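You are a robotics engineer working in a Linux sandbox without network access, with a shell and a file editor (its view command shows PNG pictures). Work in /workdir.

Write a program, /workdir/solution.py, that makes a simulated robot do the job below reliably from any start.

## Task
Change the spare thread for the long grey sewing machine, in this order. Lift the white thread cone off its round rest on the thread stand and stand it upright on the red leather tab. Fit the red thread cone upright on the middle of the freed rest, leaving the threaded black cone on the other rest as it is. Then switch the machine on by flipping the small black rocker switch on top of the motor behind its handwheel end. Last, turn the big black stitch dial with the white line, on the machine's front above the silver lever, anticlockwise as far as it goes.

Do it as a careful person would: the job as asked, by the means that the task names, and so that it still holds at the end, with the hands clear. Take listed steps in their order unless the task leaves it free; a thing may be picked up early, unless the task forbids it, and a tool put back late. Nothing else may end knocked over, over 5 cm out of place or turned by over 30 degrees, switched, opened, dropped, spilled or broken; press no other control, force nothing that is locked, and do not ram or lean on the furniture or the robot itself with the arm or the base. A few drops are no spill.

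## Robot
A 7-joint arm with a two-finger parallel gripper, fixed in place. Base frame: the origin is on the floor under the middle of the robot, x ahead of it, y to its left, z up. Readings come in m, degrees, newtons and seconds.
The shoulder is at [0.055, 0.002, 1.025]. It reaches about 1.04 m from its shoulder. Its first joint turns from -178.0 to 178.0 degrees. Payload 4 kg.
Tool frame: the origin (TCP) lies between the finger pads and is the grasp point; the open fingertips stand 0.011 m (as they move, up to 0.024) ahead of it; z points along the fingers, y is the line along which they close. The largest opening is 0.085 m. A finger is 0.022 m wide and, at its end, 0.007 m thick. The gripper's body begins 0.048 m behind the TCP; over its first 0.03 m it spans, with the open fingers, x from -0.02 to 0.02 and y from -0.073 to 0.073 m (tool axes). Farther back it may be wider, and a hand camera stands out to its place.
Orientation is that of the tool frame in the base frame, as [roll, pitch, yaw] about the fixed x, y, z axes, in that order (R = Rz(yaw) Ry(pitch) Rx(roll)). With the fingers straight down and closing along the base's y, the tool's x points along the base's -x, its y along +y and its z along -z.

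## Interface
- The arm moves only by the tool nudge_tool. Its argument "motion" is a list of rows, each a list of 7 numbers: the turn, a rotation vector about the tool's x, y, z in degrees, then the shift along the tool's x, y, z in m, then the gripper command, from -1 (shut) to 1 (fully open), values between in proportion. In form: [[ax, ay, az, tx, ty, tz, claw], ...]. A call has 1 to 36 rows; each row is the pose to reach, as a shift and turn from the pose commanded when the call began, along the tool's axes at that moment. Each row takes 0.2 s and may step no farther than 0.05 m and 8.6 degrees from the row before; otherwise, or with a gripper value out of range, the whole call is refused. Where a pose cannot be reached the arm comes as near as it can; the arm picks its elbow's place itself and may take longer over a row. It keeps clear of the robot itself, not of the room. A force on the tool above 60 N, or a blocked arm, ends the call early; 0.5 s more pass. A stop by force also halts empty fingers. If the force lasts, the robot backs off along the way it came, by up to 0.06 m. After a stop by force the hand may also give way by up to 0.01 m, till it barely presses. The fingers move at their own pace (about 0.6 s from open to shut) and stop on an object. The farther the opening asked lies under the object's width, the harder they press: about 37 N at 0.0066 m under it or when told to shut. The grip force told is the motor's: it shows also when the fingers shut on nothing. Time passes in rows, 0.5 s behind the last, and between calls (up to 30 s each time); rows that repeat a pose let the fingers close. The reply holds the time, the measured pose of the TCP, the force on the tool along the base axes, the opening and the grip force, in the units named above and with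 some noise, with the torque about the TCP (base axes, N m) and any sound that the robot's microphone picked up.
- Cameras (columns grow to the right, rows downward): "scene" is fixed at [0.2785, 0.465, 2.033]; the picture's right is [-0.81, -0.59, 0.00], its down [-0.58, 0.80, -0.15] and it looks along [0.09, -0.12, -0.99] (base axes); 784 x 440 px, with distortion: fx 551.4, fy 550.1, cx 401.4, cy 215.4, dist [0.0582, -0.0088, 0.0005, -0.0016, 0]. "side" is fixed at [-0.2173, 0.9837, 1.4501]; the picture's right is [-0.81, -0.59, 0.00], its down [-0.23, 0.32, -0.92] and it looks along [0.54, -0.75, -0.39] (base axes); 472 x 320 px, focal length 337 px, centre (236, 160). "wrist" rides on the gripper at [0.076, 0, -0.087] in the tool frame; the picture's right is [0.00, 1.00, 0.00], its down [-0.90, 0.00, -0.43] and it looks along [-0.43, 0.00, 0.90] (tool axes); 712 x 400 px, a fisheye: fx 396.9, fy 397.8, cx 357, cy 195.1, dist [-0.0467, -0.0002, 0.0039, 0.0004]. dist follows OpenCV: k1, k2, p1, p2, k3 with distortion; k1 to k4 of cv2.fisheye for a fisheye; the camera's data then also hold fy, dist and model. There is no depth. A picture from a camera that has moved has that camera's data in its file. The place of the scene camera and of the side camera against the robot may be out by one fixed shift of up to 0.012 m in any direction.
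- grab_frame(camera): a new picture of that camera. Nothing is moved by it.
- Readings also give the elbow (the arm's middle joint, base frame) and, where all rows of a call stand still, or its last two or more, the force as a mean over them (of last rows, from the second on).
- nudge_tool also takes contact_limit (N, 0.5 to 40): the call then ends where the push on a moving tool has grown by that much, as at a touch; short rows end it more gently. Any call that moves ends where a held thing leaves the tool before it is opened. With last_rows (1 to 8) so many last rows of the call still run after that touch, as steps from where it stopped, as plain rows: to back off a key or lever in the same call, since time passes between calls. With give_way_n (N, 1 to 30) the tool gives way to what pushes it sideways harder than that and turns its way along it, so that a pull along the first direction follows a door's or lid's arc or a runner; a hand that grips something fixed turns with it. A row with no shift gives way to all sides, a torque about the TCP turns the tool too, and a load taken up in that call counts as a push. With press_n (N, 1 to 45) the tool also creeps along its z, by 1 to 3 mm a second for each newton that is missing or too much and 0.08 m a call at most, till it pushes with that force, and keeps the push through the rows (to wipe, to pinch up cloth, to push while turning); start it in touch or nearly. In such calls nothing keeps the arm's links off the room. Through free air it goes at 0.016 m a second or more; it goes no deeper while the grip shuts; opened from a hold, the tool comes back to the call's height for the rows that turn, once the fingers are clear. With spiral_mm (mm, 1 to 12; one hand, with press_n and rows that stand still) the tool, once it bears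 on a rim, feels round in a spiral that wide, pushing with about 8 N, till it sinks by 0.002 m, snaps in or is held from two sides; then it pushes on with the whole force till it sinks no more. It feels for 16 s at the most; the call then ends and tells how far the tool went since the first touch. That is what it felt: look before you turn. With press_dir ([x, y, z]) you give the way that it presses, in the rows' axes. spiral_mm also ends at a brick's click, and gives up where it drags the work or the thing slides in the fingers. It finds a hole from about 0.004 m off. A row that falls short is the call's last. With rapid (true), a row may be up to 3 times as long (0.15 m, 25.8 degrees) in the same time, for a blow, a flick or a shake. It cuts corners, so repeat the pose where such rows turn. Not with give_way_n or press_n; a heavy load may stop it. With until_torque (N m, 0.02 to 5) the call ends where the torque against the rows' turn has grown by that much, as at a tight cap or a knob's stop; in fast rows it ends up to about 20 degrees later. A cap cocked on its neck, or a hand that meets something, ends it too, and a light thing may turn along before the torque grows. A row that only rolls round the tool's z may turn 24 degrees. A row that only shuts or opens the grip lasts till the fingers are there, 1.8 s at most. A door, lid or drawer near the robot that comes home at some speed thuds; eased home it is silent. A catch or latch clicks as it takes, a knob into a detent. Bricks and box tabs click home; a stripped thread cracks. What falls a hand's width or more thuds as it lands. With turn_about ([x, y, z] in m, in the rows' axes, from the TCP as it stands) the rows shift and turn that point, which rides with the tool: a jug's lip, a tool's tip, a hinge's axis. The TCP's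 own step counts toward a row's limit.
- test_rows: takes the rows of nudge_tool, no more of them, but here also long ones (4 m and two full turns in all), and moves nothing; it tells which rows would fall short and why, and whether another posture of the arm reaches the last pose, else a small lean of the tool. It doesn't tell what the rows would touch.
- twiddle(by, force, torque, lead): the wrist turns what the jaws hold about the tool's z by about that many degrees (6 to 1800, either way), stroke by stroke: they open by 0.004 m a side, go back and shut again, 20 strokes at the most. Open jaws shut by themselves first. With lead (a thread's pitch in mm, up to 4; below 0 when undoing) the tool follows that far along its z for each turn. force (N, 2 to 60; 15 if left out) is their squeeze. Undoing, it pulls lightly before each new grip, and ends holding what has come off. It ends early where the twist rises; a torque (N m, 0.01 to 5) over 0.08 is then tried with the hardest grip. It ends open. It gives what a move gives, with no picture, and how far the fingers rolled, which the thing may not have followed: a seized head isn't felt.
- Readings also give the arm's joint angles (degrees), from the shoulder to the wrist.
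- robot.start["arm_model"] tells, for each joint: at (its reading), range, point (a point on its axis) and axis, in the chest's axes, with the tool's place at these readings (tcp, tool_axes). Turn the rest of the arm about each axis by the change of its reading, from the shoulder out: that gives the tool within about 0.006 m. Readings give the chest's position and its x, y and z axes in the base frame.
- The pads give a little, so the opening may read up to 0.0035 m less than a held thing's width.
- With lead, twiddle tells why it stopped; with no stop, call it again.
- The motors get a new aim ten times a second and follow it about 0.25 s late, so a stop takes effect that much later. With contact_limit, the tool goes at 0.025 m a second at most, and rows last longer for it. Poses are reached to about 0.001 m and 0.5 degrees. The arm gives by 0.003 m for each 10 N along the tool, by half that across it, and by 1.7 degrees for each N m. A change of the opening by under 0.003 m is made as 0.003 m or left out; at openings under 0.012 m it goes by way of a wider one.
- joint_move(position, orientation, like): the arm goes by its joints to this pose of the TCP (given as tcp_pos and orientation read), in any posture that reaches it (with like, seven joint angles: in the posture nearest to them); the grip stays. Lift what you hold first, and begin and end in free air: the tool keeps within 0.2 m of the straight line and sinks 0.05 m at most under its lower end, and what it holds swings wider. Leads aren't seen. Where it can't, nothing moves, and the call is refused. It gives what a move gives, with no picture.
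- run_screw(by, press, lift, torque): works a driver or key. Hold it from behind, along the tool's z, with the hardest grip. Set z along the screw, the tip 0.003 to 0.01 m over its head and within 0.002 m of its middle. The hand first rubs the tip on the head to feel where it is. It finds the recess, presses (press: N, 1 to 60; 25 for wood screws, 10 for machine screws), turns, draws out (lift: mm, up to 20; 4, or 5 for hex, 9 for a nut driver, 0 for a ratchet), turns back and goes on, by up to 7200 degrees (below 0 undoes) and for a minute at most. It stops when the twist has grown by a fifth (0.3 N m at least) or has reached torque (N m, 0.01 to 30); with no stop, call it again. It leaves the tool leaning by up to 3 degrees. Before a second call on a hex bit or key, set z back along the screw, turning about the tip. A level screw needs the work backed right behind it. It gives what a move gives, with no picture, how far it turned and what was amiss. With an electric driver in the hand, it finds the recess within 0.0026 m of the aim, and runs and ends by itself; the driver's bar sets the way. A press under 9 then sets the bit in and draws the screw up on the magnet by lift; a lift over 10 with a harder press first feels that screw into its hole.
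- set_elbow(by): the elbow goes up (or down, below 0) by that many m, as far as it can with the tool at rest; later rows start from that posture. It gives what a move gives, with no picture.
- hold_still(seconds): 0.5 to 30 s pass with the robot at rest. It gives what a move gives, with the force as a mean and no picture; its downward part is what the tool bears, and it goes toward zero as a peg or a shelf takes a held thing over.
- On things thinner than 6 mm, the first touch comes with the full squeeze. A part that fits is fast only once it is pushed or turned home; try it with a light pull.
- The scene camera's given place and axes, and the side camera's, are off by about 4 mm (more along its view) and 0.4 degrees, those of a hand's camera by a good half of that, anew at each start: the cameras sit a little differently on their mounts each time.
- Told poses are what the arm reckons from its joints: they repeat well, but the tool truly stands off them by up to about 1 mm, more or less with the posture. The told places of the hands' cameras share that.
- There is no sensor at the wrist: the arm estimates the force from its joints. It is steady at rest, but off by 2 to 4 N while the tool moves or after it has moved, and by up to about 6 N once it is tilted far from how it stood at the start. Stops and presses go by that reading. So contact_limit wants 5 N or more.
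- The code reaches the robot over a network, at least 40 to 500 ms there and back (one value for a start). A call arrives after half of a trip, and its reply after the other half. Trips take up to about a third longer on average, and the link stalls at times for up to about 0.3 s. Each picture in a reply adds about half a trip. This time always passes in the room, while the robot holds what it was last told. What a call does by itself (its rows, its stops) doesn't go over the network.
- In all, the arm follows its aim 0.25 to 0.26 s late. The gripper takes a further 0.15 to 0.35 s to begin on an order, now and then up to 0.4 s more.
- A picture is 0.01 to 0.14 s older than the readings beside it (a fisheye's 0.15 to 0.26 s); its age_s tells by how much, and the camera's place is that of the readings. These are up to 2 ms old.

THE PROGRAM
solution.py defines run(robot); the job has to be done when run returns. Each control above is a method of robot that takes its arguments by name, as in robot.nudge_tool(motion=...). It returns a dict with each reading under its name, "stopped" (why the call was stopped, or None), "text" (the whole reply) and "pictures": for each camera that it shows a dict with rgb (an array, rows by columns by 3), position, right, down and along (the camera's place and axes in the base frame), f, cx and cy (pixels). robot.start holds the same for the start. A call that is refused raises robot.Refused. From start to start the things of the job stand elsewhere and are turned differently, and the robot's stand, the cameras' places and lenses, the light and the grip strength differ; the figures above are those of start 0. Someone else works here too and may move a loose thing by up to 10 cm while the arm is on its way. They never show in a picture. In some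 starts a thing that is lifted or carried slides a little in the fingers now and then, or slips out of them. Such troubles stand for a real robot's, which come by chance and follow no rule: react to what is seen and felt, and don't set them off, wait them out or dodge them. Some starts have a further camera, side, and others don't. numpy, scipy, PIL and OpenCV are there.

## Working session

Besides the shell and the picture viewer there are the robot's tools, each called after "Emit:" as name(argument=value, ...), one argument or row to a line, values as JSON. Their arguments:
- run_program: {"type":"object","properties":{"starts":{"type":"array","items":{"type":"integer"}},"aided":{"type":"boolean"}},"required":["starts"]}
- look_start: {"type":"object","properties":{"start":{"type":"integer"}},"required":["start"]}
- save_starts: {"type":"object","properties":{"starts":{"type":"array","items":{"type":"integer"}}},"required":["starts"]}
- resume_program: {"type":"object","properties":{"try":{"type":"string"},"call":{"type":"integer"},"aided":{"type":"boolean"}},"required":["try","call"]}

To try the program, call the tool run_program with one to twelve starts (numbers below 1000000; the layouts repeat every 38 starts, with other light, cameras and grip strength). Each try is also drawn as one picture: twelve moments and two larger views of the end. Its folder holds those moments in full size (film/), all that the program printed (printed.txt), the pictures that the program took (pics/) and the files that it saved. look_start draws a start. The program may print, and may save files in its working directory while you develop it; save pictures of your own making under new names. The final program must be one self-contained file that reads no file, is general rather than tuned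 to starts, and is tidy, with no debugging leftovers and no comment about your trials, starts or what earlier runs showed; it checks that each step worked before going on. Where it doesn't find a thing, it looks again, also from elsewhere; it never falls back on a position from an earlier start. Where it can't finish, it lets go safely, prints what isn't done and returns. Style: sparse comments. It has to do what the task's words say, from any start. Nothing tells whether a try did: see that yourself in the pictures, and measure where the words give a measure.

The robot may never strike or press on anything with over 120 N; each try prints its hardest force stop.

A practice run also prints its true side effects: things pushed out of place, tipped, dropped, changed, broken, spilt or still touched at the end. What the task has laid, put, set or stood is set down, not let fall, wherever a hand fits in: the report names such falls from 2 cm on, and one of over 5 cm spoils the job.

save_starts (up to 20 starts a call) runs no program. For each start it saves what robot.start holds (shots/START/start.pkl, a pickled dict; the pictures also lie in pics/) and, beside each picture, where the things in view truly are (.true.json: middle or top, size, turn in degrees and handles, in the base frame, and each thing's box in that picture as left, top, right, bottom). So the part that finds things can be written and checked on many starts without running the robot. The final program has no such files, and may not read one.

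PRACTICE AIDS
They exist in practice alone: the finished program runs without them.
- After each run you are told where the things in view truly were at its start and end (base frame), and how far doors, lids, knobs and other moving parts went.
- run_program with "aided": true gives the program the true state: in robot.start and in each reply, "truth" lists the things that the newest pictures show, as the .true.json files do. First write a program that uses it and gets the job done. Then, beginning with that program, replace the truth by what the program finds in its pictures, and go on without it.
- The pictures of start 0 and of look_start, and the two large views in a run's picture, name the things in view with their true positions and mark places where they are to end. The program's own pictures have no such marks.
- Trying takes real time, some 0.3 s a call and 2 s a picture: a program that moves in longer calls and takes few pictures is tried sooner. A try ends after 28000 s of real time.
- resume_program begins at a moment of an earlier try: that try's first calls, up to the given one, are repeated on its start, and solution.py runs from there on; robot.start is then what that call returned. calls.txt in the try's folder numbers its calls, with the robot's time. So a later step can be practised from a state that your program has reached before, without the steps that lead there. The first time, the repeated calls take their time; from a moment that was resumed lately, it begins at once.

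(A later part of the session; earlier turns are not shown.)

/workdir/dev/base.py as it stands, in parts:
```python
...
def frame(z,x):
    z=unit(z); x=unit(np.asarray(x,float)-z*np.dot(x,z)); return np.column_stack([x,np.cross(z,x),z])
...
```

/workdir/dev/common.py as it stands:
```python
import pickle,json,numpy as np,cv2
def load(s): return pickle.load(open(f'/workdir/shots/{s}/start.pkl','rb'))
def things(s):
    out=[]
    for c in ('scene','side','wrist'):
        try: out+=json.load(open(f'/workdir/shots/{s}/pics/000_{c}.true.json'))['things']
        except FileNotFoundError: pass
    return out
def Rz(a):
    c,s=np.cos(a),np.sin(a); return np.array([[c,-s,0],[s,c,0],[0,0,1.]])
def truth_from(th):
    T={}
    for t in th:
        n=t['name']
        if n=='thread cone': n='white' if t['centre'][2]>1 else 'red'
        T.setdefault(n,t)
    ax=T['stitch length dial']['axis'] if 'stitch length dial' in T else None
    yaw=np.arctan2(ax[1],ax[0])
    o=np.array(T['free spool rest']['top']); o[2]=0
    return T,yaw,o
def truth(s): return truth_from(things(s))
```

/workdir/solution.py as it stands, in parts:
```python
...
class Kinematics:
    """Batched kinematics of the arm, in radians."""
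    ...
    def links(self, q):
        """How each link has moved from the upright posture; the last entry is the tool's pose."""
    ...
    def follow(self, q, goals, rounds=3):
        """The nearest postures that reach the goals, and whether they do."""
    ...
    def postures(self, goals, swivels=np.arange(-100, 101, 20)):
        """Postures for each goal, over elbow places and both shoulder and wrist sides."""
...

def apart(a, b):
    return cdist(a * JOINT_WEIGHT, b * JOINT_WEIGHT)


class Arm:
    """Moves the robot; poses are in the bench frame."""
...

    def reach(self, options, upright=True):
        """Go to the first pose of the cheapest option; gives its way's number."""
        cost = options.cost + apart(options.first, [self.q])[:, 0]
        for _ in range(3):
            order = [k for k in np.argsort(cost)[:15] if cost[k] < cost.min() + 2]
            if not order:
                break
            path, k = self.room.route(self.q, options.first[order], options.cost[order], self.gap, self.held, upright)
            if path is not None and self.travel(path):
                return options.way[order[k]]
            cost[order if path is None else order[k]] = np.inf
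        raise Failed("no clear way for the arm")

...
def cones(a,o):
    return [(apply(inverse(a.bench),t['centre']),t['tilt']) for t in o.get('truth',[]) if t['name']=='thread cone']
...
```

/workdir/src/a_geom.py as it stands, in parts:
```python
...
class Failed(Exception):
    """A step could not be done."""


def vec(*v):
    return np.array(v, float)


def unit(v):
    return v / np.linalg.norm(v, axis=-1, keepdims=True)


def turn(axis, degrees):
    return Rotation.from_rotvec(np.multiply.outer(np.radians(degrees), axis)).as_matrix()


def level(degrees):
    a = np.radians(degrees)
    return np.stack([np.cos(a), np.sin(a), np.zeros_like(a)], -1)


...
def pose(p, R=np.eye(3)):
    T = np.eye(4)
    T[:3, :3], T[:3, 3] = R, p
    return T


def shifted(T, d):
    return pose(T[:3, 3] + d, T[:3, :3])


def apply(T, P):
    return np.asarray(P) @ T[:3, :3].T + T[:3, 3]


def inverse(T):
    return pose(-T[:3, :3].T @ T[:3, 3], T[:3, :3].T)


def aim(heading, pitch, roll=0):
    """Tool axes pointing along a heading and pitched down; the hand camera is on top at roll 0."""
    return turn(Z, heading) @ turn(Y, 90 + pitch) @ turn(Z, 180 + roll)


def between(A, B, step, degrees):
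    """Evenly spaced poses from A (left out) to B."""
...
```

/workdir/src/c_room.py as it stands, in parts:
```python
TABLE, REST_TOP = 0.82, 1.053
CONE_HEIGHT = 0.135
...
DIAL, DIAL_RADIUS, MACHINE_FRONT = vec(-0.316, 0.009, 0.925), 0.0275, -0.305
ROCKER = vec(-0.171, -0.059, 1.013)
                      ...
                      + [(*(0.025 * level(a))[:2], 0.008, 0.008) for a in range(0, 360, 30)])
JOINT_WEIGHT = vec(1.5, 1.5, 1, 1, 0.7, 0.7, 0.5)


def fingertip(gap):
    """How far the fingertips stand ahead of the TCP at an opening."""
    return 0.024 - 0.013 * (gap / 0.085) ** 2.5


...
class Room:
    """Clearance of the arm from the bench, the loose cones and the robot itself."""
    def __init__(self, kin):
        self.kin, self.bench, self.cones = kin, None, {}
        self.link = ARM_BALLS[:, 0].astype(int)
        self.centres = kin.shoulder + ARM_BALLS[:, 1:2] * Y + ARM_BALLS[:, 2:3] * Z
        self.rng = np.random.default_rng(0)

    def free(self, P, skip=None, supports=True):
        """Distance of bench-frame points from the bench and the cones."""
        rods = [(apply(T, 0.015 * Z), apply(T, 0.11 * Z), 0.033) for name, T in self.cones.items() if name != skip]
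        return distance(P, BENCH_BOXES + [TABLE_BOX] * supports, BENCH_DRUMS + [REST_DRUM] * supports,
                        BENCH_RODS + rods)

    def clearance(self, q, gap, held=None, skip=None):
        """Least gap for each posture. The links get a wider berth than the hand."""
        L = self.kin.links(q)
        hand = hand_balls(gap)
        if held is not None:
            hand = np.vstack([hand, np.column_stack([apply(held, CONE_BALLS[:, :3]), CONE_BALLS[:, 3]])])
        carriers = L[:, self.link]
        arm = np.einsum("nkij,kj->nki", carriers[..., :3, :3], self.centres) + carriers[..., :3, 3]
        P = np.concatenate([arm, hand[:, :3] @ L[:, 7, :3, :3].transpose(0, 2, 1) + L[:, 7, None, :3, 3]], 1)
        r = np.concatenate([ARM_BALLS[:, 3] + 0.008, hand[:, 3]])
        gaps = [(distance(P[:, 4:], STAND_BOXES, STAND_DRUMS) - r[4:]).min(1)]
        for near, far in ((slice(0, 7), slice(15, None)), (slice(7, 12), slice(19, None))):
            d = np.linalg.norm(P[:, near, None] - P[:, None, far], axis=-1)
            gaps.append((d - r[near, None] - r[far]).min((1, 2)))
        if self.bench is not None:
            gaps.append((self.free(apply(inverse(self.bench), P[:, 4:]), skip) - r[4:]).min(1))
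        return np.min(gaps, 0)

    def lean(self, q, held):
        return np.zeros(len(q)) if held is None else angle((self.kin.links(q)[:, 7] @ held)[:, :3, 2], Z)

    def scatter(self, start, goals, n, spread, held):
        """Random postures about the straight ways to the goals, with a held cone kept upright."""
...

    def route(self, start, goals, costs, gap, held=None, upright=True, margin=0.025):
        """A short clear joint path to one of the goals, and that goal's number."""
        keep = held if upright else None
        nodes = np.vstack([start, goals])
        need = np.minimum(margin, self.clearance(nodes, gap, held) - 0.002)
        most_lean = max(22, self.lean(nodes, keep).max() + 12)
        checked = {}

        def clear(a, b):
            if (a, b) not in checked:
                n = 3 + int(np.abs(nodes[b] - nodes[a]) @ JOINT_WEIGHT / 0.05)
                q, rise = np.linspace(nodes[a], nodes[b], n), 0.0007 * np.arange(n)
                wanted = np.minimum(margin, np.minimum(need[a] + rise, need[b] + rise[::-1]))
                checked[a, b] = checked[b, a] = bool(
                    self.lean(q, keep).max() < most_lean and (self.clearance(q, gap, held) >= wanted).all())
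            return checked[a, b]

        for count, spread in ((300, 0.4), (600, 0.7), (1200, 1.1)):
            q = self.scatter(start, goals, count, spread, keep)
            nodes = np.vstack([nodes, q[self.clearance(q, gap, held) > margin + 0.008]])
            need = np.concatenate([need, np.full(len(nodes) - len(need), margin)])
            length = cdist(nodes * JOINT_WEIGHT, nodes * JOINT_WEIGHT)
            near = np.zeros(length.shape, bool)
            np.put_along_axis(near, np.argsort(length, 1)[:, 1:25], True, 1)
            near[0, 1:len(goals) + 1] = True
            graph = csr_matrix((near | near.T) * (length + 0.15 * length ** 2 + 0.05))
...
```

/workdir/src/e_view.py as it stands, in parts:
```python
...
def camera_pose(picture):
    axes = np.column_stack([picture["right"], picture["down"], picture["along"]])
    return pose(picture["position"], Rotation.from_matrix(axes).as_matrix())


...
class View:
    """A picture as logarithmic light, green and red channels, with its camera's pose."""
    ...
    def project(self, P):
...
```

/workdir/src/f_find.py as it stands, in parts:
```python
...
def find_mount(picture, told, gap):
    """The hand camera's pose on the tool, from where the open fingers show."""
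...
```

```bash
cd /workdir && python3 - <<'EOF'
s=open('src/a_geom.py').read()
s=s.replace('''    """A step could not be done."""
''','''    """A step could not be done."""


class Dropped(Exception):
    """The held cone has left the fingers."""
''')
open('src/a_geom.py','w').write(s)

s=open('src/c_room.py').read()
old=s[s.index("        for count, spread in ((300, 0.4)"):]
new='''        best = np.inf, None, None
        direct = (apart(goals, [start])[:, 0] + costs).min()
        for count, spread in ((400, 0.35), (700, 0.6), (1200, 1.1)):
            q = self.scatter(start, goals, count, spread, keep)
            nodes = np.vstack([nodes, q[self.clearance(q, gap, held) > margin + 0.008]])
            need = np.concatenate([need, np.full(len(nodes) - len(need), margin)])
            length = apart(nodes, nodes)
            near = np.zeros(length.shape, bool)
            np.put_along_axis(near, np.argsort(length, 1)[:, 1:25], True, 1)
            near[0, 1:len(goals) + 1] = True
            graph = csr_matrix((near | near.T) * (length + 0.15 * length ** 2 + 0.05))
            for _ in range(count // 2):
                far, before = dijkstra(graph, indices=0, return_predecessors=True)
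                total = far[1:len(goals) + 1] + costs
                if not np.isfinite(total.min()):
                    break
                goal = int(total.argmin())
                path = [1 + goal]
                while path[0]:
                    path.insert(0, before[path[0]])
                blocked = [(a, b) for a, b in zip(path, path[1:]) if not clear(a, b)]
                for a, b in blocked:
                    graph[a, b] = graph[b, a] = np.inf
                if not blocked:
                    short = [0]
                    while short[-1] != path[-1]:
                        short.append(next(b for b in path[::-1] if clear(short[-1], b)))
                    cost = length[short[:-1], short[1:]].sum() + costs[goal]
                    if cost < best[0]:
                        best = cost, nodes[short], goal
                    break
            if best[0] < direct + 1.2:
                break
        return best
'''
s=s.replace(old,new).replace('"""A short clear joint path to one of the goals, and that goal\'s number."""','"""The cost of a short clear joint path to one of the goals, the path, and that goal\'s number."""')
s=s.replace('''def fingertip(gap):''','''def apart(a, b):
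    return cdist(a * JOINT_WEIGHT, b * JOINT_WEIGHT)


def fingertip(gap):''')
s=s.replace('''    def lean(self, q, held):''','''    def hides(self, eye, points, skip=None):
        """Whether the bench or a cone stands between an eye and points."""
        rays = eye - points
        along = 0.035 + np.linspace(0, 1, 30)[:, None, None] * (np.linalg.norm(rays, axis=1, keepdims=True) - 0.035)
        return self.free(points + along * unit(rays), skip).min(0) < -0.002

    def lean(self, q, held):''')
open('src/c_room.py','w').write(s)
EOF
cat > src/d_arm.py <<'EOF'


OPEN = 0.085
TAPER = 0.15  # how much narrower a cone gets for each unit of its height


@dataclass
class Options:
    """Ways of the tool; each option is a way's number, its first and last posture, and a cost."""
    ways: np.ndarray
    way: np.ndarray
    first: np.ndarray
    last: np.ndarray
    cost: np.ndarray

    def cheapest(self, extra, count=15):
        total = self.cost + extra
        return [k for k in np.argsort(total)[:count] if total[k] < total.min() + 2]


class Arm:
    """Moves the robot; poses are in the bench frame."""

    def __init__(self, robot):
        self.robot = robot
        self.kin = Kinematics(robot.start["arm_model"], robot.start["chest position"])
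        self.room = Room(self.kin)
        self.claw, self.held = 1.0, None
        self.read(robot.start)
        self.aimed = self.measured

    def read(self, reply):
        self.reply = reply
        self.measured = pose(reply["tcp_pos"], Rotation.from_euler("xyz", reply["orientation"], True).as_matrix())
        self.q = np.radians(reply["joint angles"])
        self.gap = reply["finger_gap"]
        if reply.get("stopped"):
            self.aimed = self.measured
        if self.held is not None:
            self.feel_hold()

    def hold(self, cone):
        self.held, self.width = inverse(self.tool) @ cone, self.gap

    def feel_hold(self):
        """A cone that slides down lets the fingers close by its taper."""
        if self.gap < 0.02 or self.reply["grasp_force"] < 5 or "left the tool" in (self.reply["stopped"] or ""):
            cone, self.held = self.tool @ self.held, None
            raise Dropped(cone)
        self.held = self.held @ pose(Z * (self.gap - self.width) / TAPER)
        self.width = self.gap

    @property
    def bench(self):
        return np.eye(4) if self.room.bench is None else self.room.bench

    @property
    def tool(self):
        return inverse(self.bench) @ self.measured

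    @property
    def target(self):
        return inverse(self.bench) @ self.aimed

    @property
    def force(self):
        return self.bench[:3, :3].T @ self.reply["wrist_force"]

    def rows(self, poses, **options):
        """One row for each pose; tells why the arm stopped early, if it did."""
        for k in range(0, len(poses), 36):
            steps = [inverse(self.target) @ T for T in poses[k:k + 36]]
            motion = [[*Rotation.from_matrix(D[:3, :3]).as_rotvec(degrees=True).tolist(), *D[:3, 3].tolist(),
                       self.claw] for D in steps]
            reply = self.robot.nudge_tool(motion=motion, **options)
            self.aimed = self.aimed @ steps[-1]
            self.read(reply)
            if reply["stopped"] or "out of reach" in reply["text"]:
                self.aimed = self.measured
                return reply["stopped"] or "out of reach"
        return None

    def line(self, *goals, step=0.02, **options):
        poses = [self.target]
        for goal in goals:
            poses += between(poses[-1], goal, step, 5)
        return self.rows(poses[1:], **options)

    def fingers(self, gap):
        self.held, self.claw = None, float(np.clip(2 * gap / OPEN - 1, -1, 1))
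        self.rows([self.target] * 3)

    def rate(self, ways, gap, skip=None, least=0.002, costs=0):
        """The postures from which each way (a list of poses) can be followed."""
        ways = np.array(ways)
        way, first = self.kin.postures(self.bench @ ways[:, 0])
        q, clear, slack = first, np.full(len(first), 1.0), np.full(len(first), 90.0)
        for k in range(ways.shape[1]):
            q, reached = self.kin.follow(q, self.bench @ ways[way, k], 4)
            slack = np.minimum(slack, self.kin.slack(q))
            clear = np.minimum(clear, self.room.clearance(q, gap, None, skip))
            keep = reached & (slack > 4) & (clear > least)
            way, first, q, clear, slack = (a[keep] for a in (way, first, q, clear, slack))
        cost = 6 * np.exp(-clear / 0.015) + 5 * np.exp(-slack / 8) + np.broadcast_to(costs, len(ways))[way]
        return Options(ways, way, first, q, cost)

    def reach(self, options, upright=True, margin=0.025):
        """Go to the first pose of the cheapest option; gives its way's number."""
        barred = np.zeros(len(options.way))
        for _ in range(6):
            order = options.cheapest(barred + apart(options.first, [self.q])[:, 0])
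            if not order:
                break
            _, path, k = self.room.route(self.q, options.first[order], options.cost[order], self.gap,
                                         self.held, upright, margin)
            if path is None:
                barred[order] = np.inf
            elif self.travel(path):
                return options.way[order[k]]
            else:
                barred[order[k]] += 1
        raise Failed("there is no clear way for the arm")

    def travel(self, path):
        """Follow a joint path; False if it has to be planned anew from where the arm is."""
        gap = self.gap
        for a, b in zip(path, path[1:]):
            pieces = int(np.ceil(np.abs(b - a).max() / np.radians(60)))
            for q in np.linspace(a, b, pieces + 1)[1:]:
                T = self.kin.links(q[None])[0, 7]
                if abs(self.gap - gap) > 0.008 * TAPER:
                    return False
                try:
                    reply = self.robot.joint_move(
                        position=T[:3, 3].tolist(), like=np.degrees(q).tolist(),
                        orientation=Rotation.from_matrix(T[:3, :3]).as_euler("xyz", True).tolist())
                except self.robot.Refused:
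                    return False
                self.read(reply)
                self.aimed = self.measured
                if reply["stopped"]:
                    raise Failed(f"the arm was stopped on its way ({reply['stopped']})")
                if np.abs(self.q - q).max() > np.radians(20):
                    return False
        return True
EOF
cat > src/g_eyes.py <<'EOF'


HEADINGS = np.arange(0, 360, 15)


class Eyes:
    """Takes pictures and places their cameras in the bench frame."""

    def __init__(self, arm):
        self.arm, self.mounts, self.fixed = arm, [], {}
        picture = arm.robot.start["pictures"]["wrist"]
        self.mount = self.told = inverse(arm.measured) @ camera_pose(picture)
        self.lens = View(picture, self.mount)
        self.calibrate(picture)

    def calibrate(self, picture):
        if len(self.mounts) < 4 and self.arm.gap > OPEN - 0.001:
            mount, share = find_mount(picture, self.told, self.arm.gap)
            if share > 0.85:
                self.mounts.append(mount[:3, 3])
                self.mount = pose(np.median(self.mounts, 0), self.told[:3, :3])

    def blind(self):
        """The part of the hand camera's picture that the fingers and a held cone cover."""
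        tip, y = fingertip(self.arm.gap), self.arm.gap / 2
        bodies = [[(x, s * (y + side), tip - back) for x in (-width, width) for side, back in corners]
                  for s in (1, -1) for width, corners in ((0.011, ((0, 0), (0.008, 0), (0, 0.038), (0.014, 0.038))),
                                                          (0.014, ((0, 0.038), (0.04, 0.034), (0.04, 0.08), (0, 0.08))))]
        if self.arm.held is not None:
            bodies.append(apply(self.arm.held, [r * level(a) + h * Z for a in HEADINGS
                                                for h, r in ((0, 0.035), (0.1, 0.026), (CONE_HEIGHT, 0.016))]))
        self.lens.camera = self.mount
        mask = np.zeros(self.lens.channels.shape[:2], np.uint8)
        for body in bodies:
            cv2.fillConvexPoly(mask, cv2.convexHull(np.int32(self.lens.project(body))), 1)
        return cv2.dilate(mask, np.ones((11, 11), np.uint8)) > 0

    def wrist(self):
        self.arm.read(self.arm.robot.hold_still(seconds=0.5))
        picture = self.arm.robot.grab_frame(camera="wrist")["pictures"]["wrist"]
        self.calibrate(picture)
        return View(picture, self.arm.tool @ self.mount, self.blind())

    def look(self, target, distance, heading, pitch, spread=45, skip=None, margin=0.025):
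        """A hand camera's view of a target, from about this heading and pitch."""
        ways, costs = [], []
        for dh in np.arange(-spread, spread + 1, 15):
            for dp in (0, -12, 12, -24):
                for roll, cost in ((0, 0), (180, 0.5), (90, 1), (-90, 1)):
                    R = aim(heading + dh, pitch + dp, roll) @ turn(Z, 90)
                    eye = target - distance * R[:, 2]
                    if not self.arm.room.hides(eye, target[None], skip)[0]:
                        ways.append([pose(eye, R) @ inverse(self.mount)])
                        costs.append(cost + 4 * abs(dh) / spread + abs(dp) / 6)
        if not ways:
            raise Failed("there is no clear view")
        self.arm.reach(self.arm.rate(ways, self.arm.gap, least=0.8 * margin, costs=costs), margin=margin)
        return self.wrist()
EOF
cat > dev/hooks.py <<'EOF'


import pickle
np.set_printoptions(precision=4,suppress=True,linewidth=160)
def tru(o):
    T={}
    for t in o['truth']:
        n=t['name']
        if n=='thread cone': n='white' if t['centre'][2]>1 else 'red'
        T.setdefault(n,t)
    ax=T['stitch length dial']['axis']; o=np.array(T['free spool rest']['top']); o[2]=0
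    return T,pose(o,turn(Z,np.degrees(np.arctan2(ax[1],ax[0]))))
EOF
cat > dev/x6.py <<'EOF'
def run(robot):
    T,B=tru(robot.start); a=Arm(robot); a.room.bench=B
    a.room.cones={n:pose(apply(inverse(B),T[n]['centre'])-Z*.0675) for n in('red','white')}
    e=Eyes(a); last={}; gf=robot.grab_frame
    class W:
        def __getattr__(s,n): return getattr(robot,n)
        def grab_frame(s,camera): last['o']=gf(camera=camera); return last['o']
    a.robot=W()
    def keep(name,v):
        o=last['o']; pickle.dump(dict(pic=o['pictures']['wrist'],tool=a.tool,bench=a.bench,gap=a.gap,truth=o.get('truth'),T=T,camera=v.camera,blind=v.blind,mounts=list(e.mounts),told=e.told),open(name+'.pkl','wb'))
    def pre(name):
        ways=[];cost=[]
        for p,h in((20,.05),(30,.05),(40,.062),(50,.076)):
            for s in HEADINGS:
                G=a.room.cones[name]@pose(h*Z,aim(s,p)); ways.append([shifted(G,-.1*G[:3,2]),G]); cost.append(abs(p-30)/10)
        a.reach(a.rate(ways,OPEN,name,costs=cost)); return e.wrist()
    for name,f in (('over',lambda:e.look(vec(-.25,-.24,TABLE),.5,90,80,margin=.05)),('white',lambda:pre('white')),('switch',lambda:e.look(ROCKER,.17,0,78,90)),('red',lambda:pre('red')),('dial',lambda:e.look(DIAL,.19,0,24))):
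        try: keep(name,f())
        except Failed as x: print(name,x)
    print((np.array(e.mounts)-e.told[:3,3])*1000)
EOF
cat > dev/fake.py <<'EOF'
import sys,time,os; sys.path.insert(0,'/workdir/dev'); sys.path.insert(0,'/workdir')
import common, solution as S
from solution import *
class Fake:
    class Refused(Exception): pass
    def __init__(s,n):
        s.start=common.load(n); s.start['truth']=common.things(n); s.kin=Kinematics(s.start['arm_model'],s.start['chest position']); s.o=dict(s.start,stopped=None,text=''); s.n=0
    def joint_move(s,position,orientation,like):
        s.n+=1; s.o=dict(s.o,tcp_pos=position,orientation=orientation,**{'joint angles':like}); return s.o
    def hold_still(s,seconds): return s.o
    def grab_frame(s,camera): return s.o
    def nudge_tool(s,motion,**k):
        T0=pose(s.o['tcp_pos'],Rotation.from_euler('xyz',s.o['orientation'],True).as_matrix()); q=np.radians(s.o['joint angles'])[None]
        for r in motion:
            T=T0@pose(r[3:6],Rotation.from_rotvec(r[:3],degrees=True).as_matrix()); q,_=s.kin.follow(q,T[None])
        g=(r[6]+1)/2*.085
        s.o=dict(s.o,tcp_pos=T[:3,3],orientation=Rotation.from_matrix(T[:3,:3]).as_euler('xyz',True),finger_gap=max(g,.048) if g<.01 and not getattr(s,'empty',0) else g,grasp_force=40 if g<.06 else 0,**{'joint angles':np.degrees(q[0])}); return s.o
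if __name__=='__main__':
    os.chdir('/tmp')
    for n in sys.argv[1:]:
        t=time.time(); print('START',n); f=Fake(int(n)); S.run(f); print('TIME',round(time.time()-t,1),'moves',f.n)
EOF
cat src/[a-g]*.py dev/hooks.py dev/x6.py > solution.py; python3 dev/fake.py 0 2 17 24 | grep -v '\['
```

```text
START 0
over there is no clear way for the arm
TIME 9.2 moves 16
START 2Traceback (most recent call last):
  File "/workdir/dev/fake.py", line 21, in <module>
    t=time.time(); print('START',n); f=Fake(int(n)); S.run(f); print('TIME',round(time.time()-t,1),'moves',f.n)
                                                     ~~~~~^^^
  File "/workdir/solution.py", line 784, in run
    print((np.array(e.mounts)-e.told[:3,3])*1000)
           ~~~~~~~~~~~~~~~~~~^~~~~~~~~~~~~
ValueError: operands could not be broadcast together with shapes (0,) (3,) 
```

```bash
cd /workdir && sed -i 's/print((np.array(e.mounts)-e.told\[:3,3\])\*1000)/print([((m-e.told[:3,3])*1000).round(1).tolist() for m in e.mounts])/' dev/x6.py && cat src/[a-g]*.py dev/hooks.py dev/x6.py > solution.py && cat > /tmp/a.py <<'EOF'
import sys; sys.path.insert(0,'/workdir/dev')
from fake import *
for n in (0,2,17,24):
    r=Fake(n); T,B=tru(r.start); a=Arm(r); a.room.bench=B; e=Eyes(a)
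    print(n,apply(inverse(B),[0,0,0]))
    for tgt,d in ((vec(-.25,-.24,TABLE),.5),(vec(-.25,-.28,TABLE),.5),(vec(-.25,-.28,TABLE),.42)):
        R=aim(90,80)@turn(Z,90); print(a.room.hides(tgt-d*R[:,2],tgt[None]))
        ways=[[pose(tgt-d*R[:,2],R)@inverse(e.mount)] for h in (45,90,135) for p in(56,68,80,92) for r_ in(0,180,90,-90) for R in [aim(h,p,r_)@turn(Z,90)]]
        o=a.rate(ways,OPEN,least=.04); print(len(o.way),np.sort(o.cost)[:3], a.room.clearance(a.q[None],OPEN))
        if len(o.way):
            order=o.cheapest(apart(o.first,[a.q])[:,0]); print([a.room.route(a.q,o.first[order],o.cost[order],OPEN,margin=m)[0] for m in(.05,.035)], a.room.clearance(o.first[order],OPEN).max())
EOF
python3 /tmp/a.py
```

```text
0 [-0.564 -0.516  0.   ]
[False]
391 [0.0261 0.0281 0.0304] [0.0279]
[inf, inf] 0.15945383985810202
[False]
374 [0.0329 0.0338 0.042 ] [0.0279]
[inf, inf] 0.15670853408944502
[False]
595 [0.0155 0.0156 0.0199] [0.0279]
[np.float64(2.039119390850682), np.float64(1.9342616052989985)] 0.1560692730518479
2 [-0.814  0.184  0.   ]
[False]
176 [0.0179 0.0203 0.0221] [0.0634]
[np.float64(2.035269907292772), np.float64(2.0868869944909205)] 0.13880328480314164
[False]
187 [0.0686 0.0717 0.0751] [0.0634]
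[np.float64(2.0511258875509464), np.float64(2.0511258875509464)] 0.128685054458645
[False]
212 [0.0089 0.0093 0.0094] [0.0634]
[np.float64(1.9342839261543774), np.float64(1.9342839261543774)] 0.1251765592456852
17 [-0.564 -0.566  0.   ]
[False]
400 [0.0195 0.0197 0.0205] [0.1274]
[np.float64(0.9245654131754215), np.float64(0.9245654131754215)] 0.170949856323332
[False]
389 [0.026  0.0282 0.0288] [0.1274]
[np.float64(0.8830292215691965), np.float64(0.8830292215691965)] 0.1738928939414142
[False]
600 [0.0155 0.0191 0.0192] [0.1274]
[np.float64(0.7721049568323624), np.float64(0.7721049568323624)] 0.16208825227838378
24 [-0.064 -0.566  0.   ]
[False]
173 [0.0479 0.054  0.0567] [0.0345]
[np.float64(5.76913576471845), np.float64(4.523089368594044)] 0.112460779073848
[False]
154 [0.0818 0.0993 0.1048] [0.0345]
[np.float64(5.147013686280684), np.float64(4.105761730333794)] 0.08919171517173971
[False]
227 [0.0508 0.0559 0.0605] [0.0345]
[inf, np.float64(4.413195056190539)] 0.10876857018243649
```

```bash
cd /workdir && python3 - <<'EOF'
s=open('src/c_room.py').read()
s=s.replace("self.kin, self.bench, self.cones = kin, None, {}","self.kin, self.bench, self.doubt, self.cones = kin, None, 0.0, {}")
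s=s.replace("P[:, 4:]), skip) - r[4:]).min(1))","P[:, 4:]), skip) - r[4:]).min(1) - self.doubt)")
s=s.replace("def route(self, start, goals, costs, gap, held=None, upright=True, margin=0.025):","def route(self, start, goals, costs, gap, held=None, upright=True):")
s=s.replace("margin","MARGIN").replace("JOINT_WEIGHT = vec(1.5, 1.5, 1, 1, 0.7, 0.7, 0.5)","JOINT_WEIGHT = vec(1.5, 1.5, 1, 1, 0.7, 0.7, 0.5)\nMARGIN = 0.025")
open('src/c_room.py','w').write(s)
s=open('src/d_arm.py').read()
s=s.replace(", upright=True, margin=0.025):",", upright=True):").replace("""self.gap,
                                         self.held, upright, margin)""","""self.gap, self.held, upright)""")
open('src/d_arm.py','w').write(s)
s=open('src/g_eyes.py').read()
s=s.replace(", margin=0.025):","):").replace("least=0.8 * margin, costs=costs), margin=margin)","least=0.015, costs=costs))")
open('src/g_eyes.py','w').write(s)
s=open('dev/x6.py').read()
s=s.replace(".5,90,80,margin=.05)",".46,90,80)")
open('dev/x6.py','w').write(s)
EOF
cat src/[a-g]*.py dev/hooks.py dev/x6.py > solution.py; python3 dev/fake.py 0 2 17 24 | grep -v '\['
```

```text
START 0
TIME 3.1 moves 19
START 2
TIME 1.4 moves 13
START 17
TIME 3.0 moves 16
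START 24
TIME 3.0 moves 17
```

Emit:
run_program(
  starts=[0,2,7,17,21,24,26,35],
  aided=true,
)

```text
start 0: the program ran to its end; ended at 67 s after 29 calls; force stops 0; side effects: none; picture: runs/008_start0/film.png
truly, at the start (base frame, m): thread cone middle [0.564, 0.516, 1.12], turned 90.0 degrees; leather tab middle [0.076, 0.313, 0.821], turned -74.0 degrees; thread cone middle [0.3, 0.141, 0.887], turned 169.0 degrees; free spool rest top [0.564, 0.516, 1.053], turned 90.0 degrees; machine power switch middle [0.393, 0.457, 1.015], turned to -12.0 degrees (shut -12.0, open 12.0); stitch length dial middle [0.248, 0.525, 0.925], turned to 60.0 degrees (shut 0.0, open 120.0); handwheel middle [0.312, 0.338, 0.984], turned to 0.0 degrees (shut 0.0, open 360.0); threaded cone middle [0.63, 0.34, 1.121], turned 90.0 degrees
truly, at the end (base frame, m): thread cone middle [0.564, 0.516, 1.12], turned 90.0 degrees; leather tab middle [0.076, 0.313, 0.821], turned -74.0 degrees; thread cone middle [0.3, 0.141, 0.887], turned 169.0 degrees; free spool rest top [0.564, 0.516, 1.053], turned 90.0 degrees; machine power switch middle [0.393, 0.457, 1.015], turned to -12.0 degrees (shut -12.0, open 12.0); stitch length dial middle [0.248, 0.525, 0.925], turned to 60.0 degrees (shut 0.0, open 120.0); reverse lever middle [0.228, 0.525, 0.871], turned to -0.0 degrees (shut 0.0, open 22.0); oil reservoir lid middle [0.233, 0.415, 0.886], turned to -0.0 degrees (shut 0.0, open 110.0); thin cord middle [0.242, 0.587, 0.828]; thin cord middle [0.245, 0.578, 0.824]; thin cord middle [0.243, 0.588, 0.827]; thin cord middle [0.244, 0.579, 0.823]; thin cord middle [0.241, 0.592, 0.827]; thin cord middle [0.241, 0.596, 0.829]; thin cord middle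 [0.243, 0.587, 0.825]; thin cord middle [0.241, 0.595, 0.825]
truly, parts that move: machine power switch turns from -12 (shut) to 12 (open) degrees: -12 at the start, -12 to -12 on the way, -12 at the end; stitch length dial turns from 0 (shut) to 120 (open) degrees: 60 at the start, 60 to 60 on the way, 60 at the end; handwheel turns from 0 (shut) to 360 (open) degrees: 0 at the start, 0 to 0 on the way, 0 at the end; oil reservoir lid turns from 0 (shut) to 110 (open) degrees: -0 at the start, -0 to -0 on the way, -0 at the end; winder tension knob turns from 0 (shut) to 180 (open) degrees: 90 at the start, 90 to 90 on the way, 90 at the end; bobbin winder latch turns from 0 (shut) to 46 (open) degrees: 0 at the start, 0 to 0 on the way, 0 at the end; reverse lever turns from 0 (shut) to 22 (open) degrees: -0 at the start, -0 to -0 on the way, -0 at the end
[[1.9, -1.1, -2.0], [1.8, -1.1, -1.8], [1.8, -1.1, -1.8], [1.9, -1.1, -1.9]]

start 2: the program ran to its end; ended at 49 s after 21 calls; force stops 0; side effects: none; picture: runs/008_start2/film.png
truly, at the start (base frame, m): thread cone middle [0.184, 0.814, 1.12], turned -180.0 degrees; leather tab middle [0.534, 0.36, 0.821], turned -142.0 degrees; thread cone middle [0.482, 0.476, 0.887], turned 7.0 degrees; free spool rest top [0.184, 0.814, 1.053], turned -180.0 degrees; machine power switch middle [0.243, 0.643, 1.015], turned to -12.0 degrees (shut -12.0, open 12.0); stitch length dial middle [0.175, 0.498, 0.925], turned to 60.0 degrees (shut 0.0, open 120.0)
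truly, at the end (base frame, m): thread cone middle [0.184, 0.814, 1.12], turned -180.0 degrees; leather tab middle [0.534, 0.36, 0.821], turned -142.0 degrees; thread cone middle [0.482, 0.476, 0.887], turned 7.0 degrees; free spool rest top [0.184, 0.814, 1.053], turned -180.0 degrees; machine power switch middle [0.243, 0.643, 1.015], turned to -12.0 degrees (shut -12.0, open 12.0); stitch length dial middle [0.175, 0.498, 0.925], turned to 60.0 degrees (shut 0.0, open 120.0); reverse lever middle [0.175, 0.478, 0.871], turned to -0.0 degrees (shut 0.0, open 22.0); oil reservoir lid middle [0.285, 0.483, 0.886], turned to -0.0 degrees (shut 0.0, open 110.0); thin cord middle [0.113, 0.492, 0.828]; thin cord middle [0.122, 0.495, 0.824]; thin cord middle [0.112, 0.493, 0.827]; thin cord middle [0.121, 0.494, 0.823]; thin cord middle [0.108, 0.491, 0.827]; thin cord middle [0.104, 0.491, 0.829]; thin cord middle [0.113, 0.493, 0.825]; thin cord middle [0.105, 0.491, 0.825]
truly, parts that move: machine power switch turns from -12 (shut) to 12 (open) degrees: -12 at the start, -12 to -12 on the way, -12 at the end; stitch length dial turns from 0 (shut) to 120 (open) degrees: 60 at the start, 60 to 60 on the way, 60 at the end; handwheel turns from 0 (shut) to 360 (open) degrees: 0 at the start, 0 to 0 on the way, 0 at the end; oil reservoir lid turns from 0 (shut) to 110 (open) degrees: -0 at the start, -0 to -0 on the way, -0 at the end; winder tension knob turns from 0 (shut) to 180 (open) degrees: 90 at the start, 90 to 90 on the way, 90 at the end; reverse lever turns from 0 (shut) to 22 (open) degrees: -0 at the start, -0 to -0 on the way, -0 at the end; bobbin winder latch turns from 0 (shut) to 46 (open) degrees: 0 at the start, 0 to 0 on the way, 0 at the end
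[[-2.9, 1.2, 3.6], [-3.0, 1.1, 3.8], [-3.0, 1.1, 3.7]]

start 7: the program ran to its end; ended at 38 s after 23 calls; force stops 0; side effects: none; picture: runs/008_start7/film.png
truly, at the start (base frame, m): thread cone middle [0.564, 0.566, 1.12], turned 90.0 degrees; leather tab middle [0.288, 0.254, 0.821], turned 102.0 degrees; thread cone middle [0.406, 0.24, 0.887], turned -158.0 degrees; free spool rest top [0.564, 0.566, 1.053], turned 90.0 degrees; machine power switch middle [0.392, 0.507, 1.015], turned to -12.0 degrees (shut -12.0, open 12.0); stitch length dial middle [0.248, 0.575, 0.925], turned to 60.0 degrees (shut 0.0, open 120.0); handwheel middle [0.312, 0.388, 0.984], turned to 0.0 degrees (shut 0.0, open 360.0); threaded cone middle [0.63, 0.39, 1.121], turned 90.0 degrees
truly, at the end (base frame, m): thread cone middle [0.564, 0.566, 1.12], turned 90.0 degrees; leather tab middle [0.288, 0.254, 0.821], turned 102.0 degrees; thread cone middle [0.406, 0.24, 0.887], turned -158.0 degrees; free spool rest top [0.564, 0.566, 1.053], turned 90.0 degrees; machine power switch middle [0.392, 0.507, 1.015], turned to -12.0 degrees (shut -12.0, open 12.0); stitch length dial middle [0.248, 0.575, 0.925], turned to 60.0 degrees (shut 0.0, open 120.0); reverse lever middle [0.228, 0.575, 0.871], turned to -0.0 degrees (shut 0.0, open 22.0); oil reservoir lid middle [0.233, 0.465, 0.886], turned to -0.0 degrees (shut 0.0, open 110.0); thin cord middle [0.242, 0.637, 0.828]; thin cord middle [0.245, 0.628, 0.824]; thin cord middle [0.242, 0.638, 0.827]; thin cord middle [0.244, 0.629, 0.823]; thin cord middle [0.241, 0.642, 0.827]; thin cord middle [0.241, 0.646, 0.829]; thin cord middle [0.242, 0.637, 0.825]; thin cord middle [0.245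, 0.634, 0.822]
truly, parts that move: machine power switch turns from -12 (shut) to 12 (open) degrees: -12 at the start, -12 to -12 on the way, -12 at the end; stitch length dial turns from 0 (shut) to 120 (open) degrees: 60 at the start, 60 to 60 on the way, 60 at the end; handwheel turns from 0 (shut) to 360 (open) degrees: 0 at the start, 0 to 0 on the way, 0 at the end; oil reservoir lid turns from 0 (shut) to 110 (open) degrees: -0 at the start, -0 to -0 on the way, -0 at the end; winder tension knob turns from 0 (shut) to 180 (open) degrees: 90 at the start, 90 to 90 on the way, 90 at the end; bobbin winder latch turns from 0 (shut) to 46 (open) degrees: 0 at the start, 0 to 0 on the way, 0 at the end; reverse lever turns from 0 (shut) to 22 (open) degrees: -0 at the start, -0 to -0 on the way, -0 at the end
[[1.9, 1.6, -2.0], [1.6, 1.6, -2.0], [1.8, 1.7, -2.2], [2.0, 1.6, -2.0]]

start 17: the program ran to its end; ended at 61 s after 28 calls; force stops 0; side effects: none; picture: runs/008_start17/film.png
truly, at the start (base frame, m): thread cone middle [0.564, 0.566, 1.12], turned 90.0 degrees; leather tab middle [0.147, 0.222, 0.821], turned 42.0 degrees; thread cone middle [0.254, 0.351, 0.887], turned 88.0 degrees; free spool rest top [0.564, 0.566, 1.053], turned 90.0 degrees; machine power switch middle [0.393, 0.507, 1.015], turned to -12.0 degrees (shut -12.0, open 12.0); stitch length dial middle [0.248, 0.575, 0.925], turned to 60.0 degrees (shut 0.0, open 120.0); handwheel middle [0.312, 0.388, 0.984], turned to 0.0 degrees (shut 0.0, open 360.0)
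truly, at the end (base frame, m): thread cone middle [0.564, 0.566, 1.12], turned 90.0 degrees; leather tab middle [0.147, 0.222, 0.821], turned 42.0 degrees; thread cone middle [0.254, 0.351, 0.887], turned 88.0 degrees; free spool rest top [0.564, 0.566, 1.053], turned 90.0 degrees; machine power switch middle [0.393, 0.507, 1.015], turned to -12.0 degrees (shut -12.0, open 12.0); stitch length dial middle [0.248, 0.575, 0.925], turned to 60.0 degrees (shut 0.0, open 120.0); reverse lever middle [0.228, 0.575, 0.871], turned to -0.0 degrees (shut 0.0, open 22.0); oil reservoir lid middle [0.233, 0.465, 0.886], turned to -0.0 degrees (shut 0.0, open 110.0); thin cord middle [0.242, 0.637, 0.828]; thin cord middle [0.245, 0.628, 0.824]; thin cord middle [0.243, 0.638, 0.827]; thin cord middle [0.244, 0.629, 0.823]; thin cord middle [0.241, 0.642, 0.827]; thin cord middle [0.241, 0.646, 0.829]; thin cord middle [0.243, 0.637, 0.825]; thin cord middle [0.241, 0.645, 0.825]
truly, parts that move: machine power switch turns from -12 (shut) to 12 (open) degrees: -12 at the start, -12 to -12 on the way, -12 at the end; stitch length dial turns from 0 (shut) to 120 (open) degrees: 60 at the start, 60 to 60 on the way, 60 at the end; handwheel turns from 0 (shut) to 360 (open) degrees: 0 at the start, 0 to 0 on the way, 0 at the end; oil reservoir lid turns from 0 (shut) to 110 (open) degrees: -0 at the start, -0 to -0 on the way, -0 at the end; winder tension knob turns from 0 (shut) to 180 (open) degrees: 90 at the start, 90 to 90 on the way, 90 at the end; bobbin winder latch turns from 0 (shut) to 46 (open) degrees: 0 at the start, 0 to 0 on the way, 0 at the end; reverse lever turns from 0 (shut) to 22 (open) degrees: -0 at the start, -0 to -0 on the way, -0 at the end
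[[1.5, 0.0, 0.8], [1.5, 0.0, 0.8], [1.4, -0.1, 0.9], [1.4, -0.1, 0.9]]

start 21: the program ran to its end; ended at 37 s after 23 calls; force stops 0; side effects: none; picture: runs/008_start21/film.png
truly, at the start (base frame, m): thread cone middle [0.614, 0.516, 1.12], turned 90.0 degrees; leather tab middle [0.329, 0.299, 0.821], turned -99.0 degrees; thread cone middle [0.573, 0.131, 0.887], turned -50.0 degrees; free spool rest top [0.614, 0.516, 1.053], turned 90.0 degrees; machine power switch middle [0.442, 0.457, 1.015], turned to -12.0 degrees (shut -12.0, open 12.0); stitch length dial middle [0.298, 0.525, 0.925], turned to 60.0 degrees (shut 0.0, open 120.0); handwheel middle [0.362, 0.338, 0.984], turned to 0.0 degrees (shut 0.0, open 360.0); threaded cone middle [0.68, 0.34, 1.121], turned 90.0 degrees
truly, at the end (base frame, m): thread cone middle [0.614, 0.516, 1.12], turned 90.0 degrees; leather tab middle [0.329, 0.299, 0.821], turned -99.0 degrees; thread cone middle [0.573, 0.131, 0.887], turned -50.0 degrees; free spool rest top [0.614, 0.516, 1.053], turned 90.0 degrees; machine power switch middle [0.442, 0.457, 1.015], turned to -12.0 degrees (shut -12.0, open 12.0); stitch length dial middle [0.298, 0.525, 0.925], turned to 60.0 degrees (shut 0.0, open 120.0); reverse lever middle [0.278, 0.525, 0.871], turned to -0.0 degrees (shut 0.0, open 22.0); oil reservoir lid middle [0.283, 0.415, 0.886], turned to -0.0 degrees (shut 0.0, open 110.0); thin cord middle [0.292, 0.587, 0.828]; thin cord middle [0.295, 0.578, 0.824]; thin cord middle [0.292, 0.588, 0.827]; thin cord middle [0.294, 0.579, 0.823]; thin cord middle [0.291, 0.592, 0.827]; thin cord middle [0.291, 0.596, 0.829]; thin cord middle [0.292, 0.587, 0.825]; thin cord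 middle [0.29, 0.595, 0.825]
truly, parts that move: machine power switch turns from -12 (shut) to 12 (open) degrees: -12 at the start, -12 to -12 on the way, -12 at the end; stitch length dial turns from 0 (shut) to 120 (open) degrees: 60 at the start, 60 to 60 on the way, 60 at the end; handwheel turns from 0 (shut) to 360 (open) degrees: 0 at the start, 0 to 0 on the way, 0 at the end; oil reservoir lid turns from 0 (shut) to 110 (open) degrees: -0 at the start, -0 to -0 on the way, -0 at the end; winder tension knob turns from 0 (shut) to 180 (open) degrees: 90 at the start, 90 to 90 on the way, 90 at the end; bobbin winder latch turns from 0 (shut) to 46 (open) degrees: 0 at the start, 0 to 0 on the way, 0 at the end; reverse lever turns from 0 (shut) to 22 (open) degrees: -0 at the start, -0 to -0 on the way, -0 at the end
[[0.0, 0.7, -2.4], [-0.2, 0.8, -2.0], [-0.1, 0.7, -2.1], [0.0, 0.8, -2.5]]

start 24: the program ran to its end; ended at 69 s after 28 calls; force stops 0; side effects: none; picture: runs/008_start24/film.png
truly, at the start (base frame, m): thread cone middle [0.566, -0.064, 1.12], turned 0.0 degrees; leather tab middle [0.199, 0.347, 0.821], turned -156.0 degrees; thread cone middle [0.338, 0.173, 0.888], turned 16.0 degrees; free spool rest top [0.566, -0.064, 1.053], turned 0.0 degrees; machine power switch middle [0.507, 0.107, 1.015], turned to -12.0 degrees (shut -12.0, open 12.0); stitch length dial middle [0.575, 0.252, 0.925], turned to 60.0 degrees (shut 0.0, open 120.0); sewing thread middle [0.503, -0.14, 1.248]; threaded cone middle [0.39, -0.13, 1.121], turned 0.0 degrees; handwheel middle [0.388, 0.188, 0.984], turned to -0.0 degrees (shut 0.0, open 360.0); winder tension knob middle [0.634, 0.154, 1.077], turned to 90.0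 degrees (shut 0.0, open 180.0)
truly, at the end (base frame, m): thread cone middle [0.566, -0.064, 1.12], turned 0.0 degrees; leather tab middle [0.199, 0.347, 0.821], turned -156.0 degrees; thread cone middle [0.338, 0.173, 0.888], turned 16.0 degrees; free spool rest top [0.566, -0.064, 1.053], turned 0.0 degrees; machine power switch middle [0.507, 0.107, 1.015], turned to -12.0 degrees (shut -12.0, open 12.0); stitch length dial middle [0.575, 0.252, 0.925], turned to 60.0 degrees (shut 0.0, open 120.0); reverse lever middle [0.575, 0.272, 0.871], turned to -0.0 degrees (shut 0.0, open 22.0); oil reservoir lid middle [0.465, 0.267, 0.886], turned to -0.0 degrees (shut 0.0, open 110.0); thin cord middle [0.628, 0.255, 0.824]; thin cord middle [0.637, 0.258, 0.828]; thin cord middle [0.629, 0.256, 0.823]; thin cord middle [0.638, 0.257, 0.827]; thin cord middle [0.637, 0.257, 0.825]; thin cord middle [0.642, 0.259, 0.827]; thin cord middle [0.634, 0.255, 0.822]; thin cord middle [0.646, 0.259, 0.829]
truly, parts that move: machine power switch turns from -12 (shut) to 12 (open) degrees: -12 at the start, -12 to -12 on the way, -12 at the end; stitch length dial turns from 0 (shut) to 120 (open) degrees: 60 at the start, 60 to 60 on the way, 60 at the end; handwheel turns from 0 (shut) to 360 (open) degrees: -0 at the start, -0 to -0 on the way, -0 at the end; winder tension knob turns from 0 (shut) to 180 (open) degrees: 90 at the start, 90 to 90 on the way, 90 at the end; oil reservoir lid turns from 0 (shut) to 110 (open) degrees: -0 at the start, -0 to -0 on the way, -0 at the end; reverse lever turns from 0 (shut) to 22 (open) degrees: -0 at the start, -0 to -0 on the way, -0 at the end; bobbin winder latch turns from 0 (shut) to 46 (open) degrees: 0 at the start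, 0 to 0 on the way, 0 at the end
[[-1.6, 2.1, -0.9], [-1.5, 2.1, -1.0], [-1.5, 2.1, -0.9], [-1.5, 2.1, -1.0]]

start 26: the program ran to its end; ended at 40 s after 22 calls; force stops 0; side effects: none; picture: runs/008_start26/film.png
truly, at the start (base frame, m): thread cone middle [0.664, 0.566, 1.12], turned 90.0 degrees; leather tab middle [0.146, 0.234, 0.821], turned -4.0 degrees; thread cone middle [0.407, 0.189, 0.887], turned 157.0 degrees; free spool rest top [0.664, 0.566, 1.053], turned 90.0 degrees; machine power switch middle [0.493, 0.507, 1.015], turned to -12.0 degrees (shut -12.0, open 12.0); stitch length dial middle [0.348, 0.575, 0.925], turned to 60.0 degrees (shut 0.0, open 120.0); handwheel middle [0.412, 0.388, 0.984], turned to 0.0 degrees (shut 0.0, open 360.0)
truly, at the end (base frame, m): thread cone middle [0.664, 0.566, 1.12], turned 90.0 degrees; leather tab middle [0.146, 0.234, 0.821], turned -4.0 degrees; thread cone middle [0.407, 0.189, 0.887], turned 157.0 degrees; free spool rest top [0.664, 0.566, 1.053], turned 90.0 degrees; machine power switch middle [0.493, 0.507, 1.015], turned to -12.0 degrees (shut -12.0, open 12.0); stitch length dial middle [0.348, 0.575, 0.925], turned to 60.0 degrees (shut 0.0, open 120.0); reverse lever middle [0.328, 0.575, 0.871], turned to -0.0 degrees (shut 0.0, open 22.0); oil reservoir lid middle [0.333, 0.465, 0.886], turned to -0.0 degrees (shut 0.0, open 110.0); thin cord middle [0.342, 0.637, 0.828]; thin cord middle [0.345, 0.628, 0.824]; thin cord middle [0.343, 0.638, 0.827]; thin cord middle [0.344, 0.629, 0.823]; thin cord middle [0.341, 0.642, 0.827]; thin cord middle [0.341, 0.646, 0.829]; thin cord middle [0.343, 0.637, 0.825]; thin cord middle [0.341, 0.645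, 0.825]
truly, parts that move: machine power switch turns from -12 (shut) to 12 (open) degrees: -12 at the start, -12 to -12 on the way, -12 at the end; stitch length dial turns from 0 (shut) to 120 (open) degrees: 60 at the start, 60 to 60 on the way, 60 at the end; handwheel turns from 0 (shut) to 360 (open) degrees: 0 at the start, 0 to 0 on the way, 0 at the end; oil reservoir lid turns from 0 (shut) to 110 (open) degrees: -0 at the start, -0 to -0 on the way, -0 at the end; winder tension knob turns from 0 (shut) to 180 (open) degrees: 90 at the start, 90 to 90 on the way, 90 at the end; bobbin winder latch turns from 0 (shut) to 46 (open) degrees: 0 at the start, 0 to 0 on the way, 0 at the end; reverse lever turns from 0 (shut) to 22 (open) degrees: -0 at the start, -0 to -0 on the way, -0 at the end
[[-2.4, -2.2, 3.2], [-2.3, -2.1, 3.1], [-2.2, -2.1, 2.9]]

start 35: the program ran to its end; ended at 54 s after 24 calls; force stops 0; side effects: none; picture: runs/008_start35/film.png
truly, at the start (base frame, m): thread cone middle [0.614, 0.516, 1.12], turned 90.0 degrees; leather tab middle [0.193, 0.281, 0.821], turned -155.0 degrees; thread cone middle [0.361, 0.145, 0.887], turned 77.0 degrees; free spool rest top [0.614, 0.516, 1.053], turned 90.0 degrees; machine power switch middle [0.443, 0.457, 1.015], turned to -12.0 degrees (shut -12.0, open 12.0); stitch length dial middle [0.298, 0.525, 0.925], turned to 60.0 degrees (shut 0.0, open 120.0); handwheel middle [0.362, 0.338, 0.984], turned to 0.0 degrees (shut 0.0, open 360.0)
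truly, at the end (base frame, m): thread cone middle [0.614, 0.516, 1.12], turned 90.0 degrees; leather tab middle [0.193, 0.281, 0.821], turned -155.0 degrees; thread cone middle [0.361, 0.145, 0.887], turned 77.0 degrees; free spool rest top [0.614, 0.516, 1.053], turned 90.0 degrees; machine power switch middle [0.443, 0.457, 1.015], turned to -12.0 degrees (shut -12.0, open 12.0); stitch length dial middle [0.298, 0.525, 0.925], turned to 60.0 degrees (shut 0.0, open 120.0); reverse lever middle [0.278, 0.525, 0.871], turned to -0.0 degrees (shut 0.0, open 22.0); oil reservoir lid middle [0.283, 0.415, 0.886], turned to -0.0 degrees (shut 0.0, open 110.0); thin cord middle [0.292, 0.587, 0.828]; thin cord middle [0.295, 0.578, 0.824]; thin cord middle [0.293, 0.588, 0.827]; thin cord middle [0.294, 0.579, 0.823]; thin cord middle [0.291, 0.592, 0.827]; thin cord middle [0.291, 0.596, 0.829]; thin cord middle [0.293, 0.587, 0.825]; thin cord middle [0.291, 0.595, 0.825]
truly, parts that move: machine power switch turns from -12 (shut) to 12 (open) degrees: -12 at the start, -12 to -12 on the way, -12 at the end; stitch length dial turns from 0 (shut) to 120 (open) degrees: 60 at the start, 60 to 60 on the way, 60 at the end; handwheel turns from 0 (shut) to 360 (open) degrees: 0 at the start, 0 to 0 on the way, 0 at the end; oil reservoir lid turns from 0 (shut) to 110 (open) degrees: -0 at the start, -0 to -0 on the way, -0 at the end; reverse lever turns from 0 (shut) to 22 (open) degrees: -0 at the start, -0 to -0 on the way, -0 at the end; winder tension knob turns from 0 (shut) to 180 (open) degrees: 90 at the start, 90 to 90 on the way, 90 at the end; bobbin winder latch turns from 0 (shut) to 46 (open) degrees: 0 at the start, 0 to 0 on the way, 0 at the end
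[[1.6, -0.3, 0.7], [1.6, -0.4, 0.7], [1.6, -0.4, 0.8], [1.8, -0.3, 0.4]]
```

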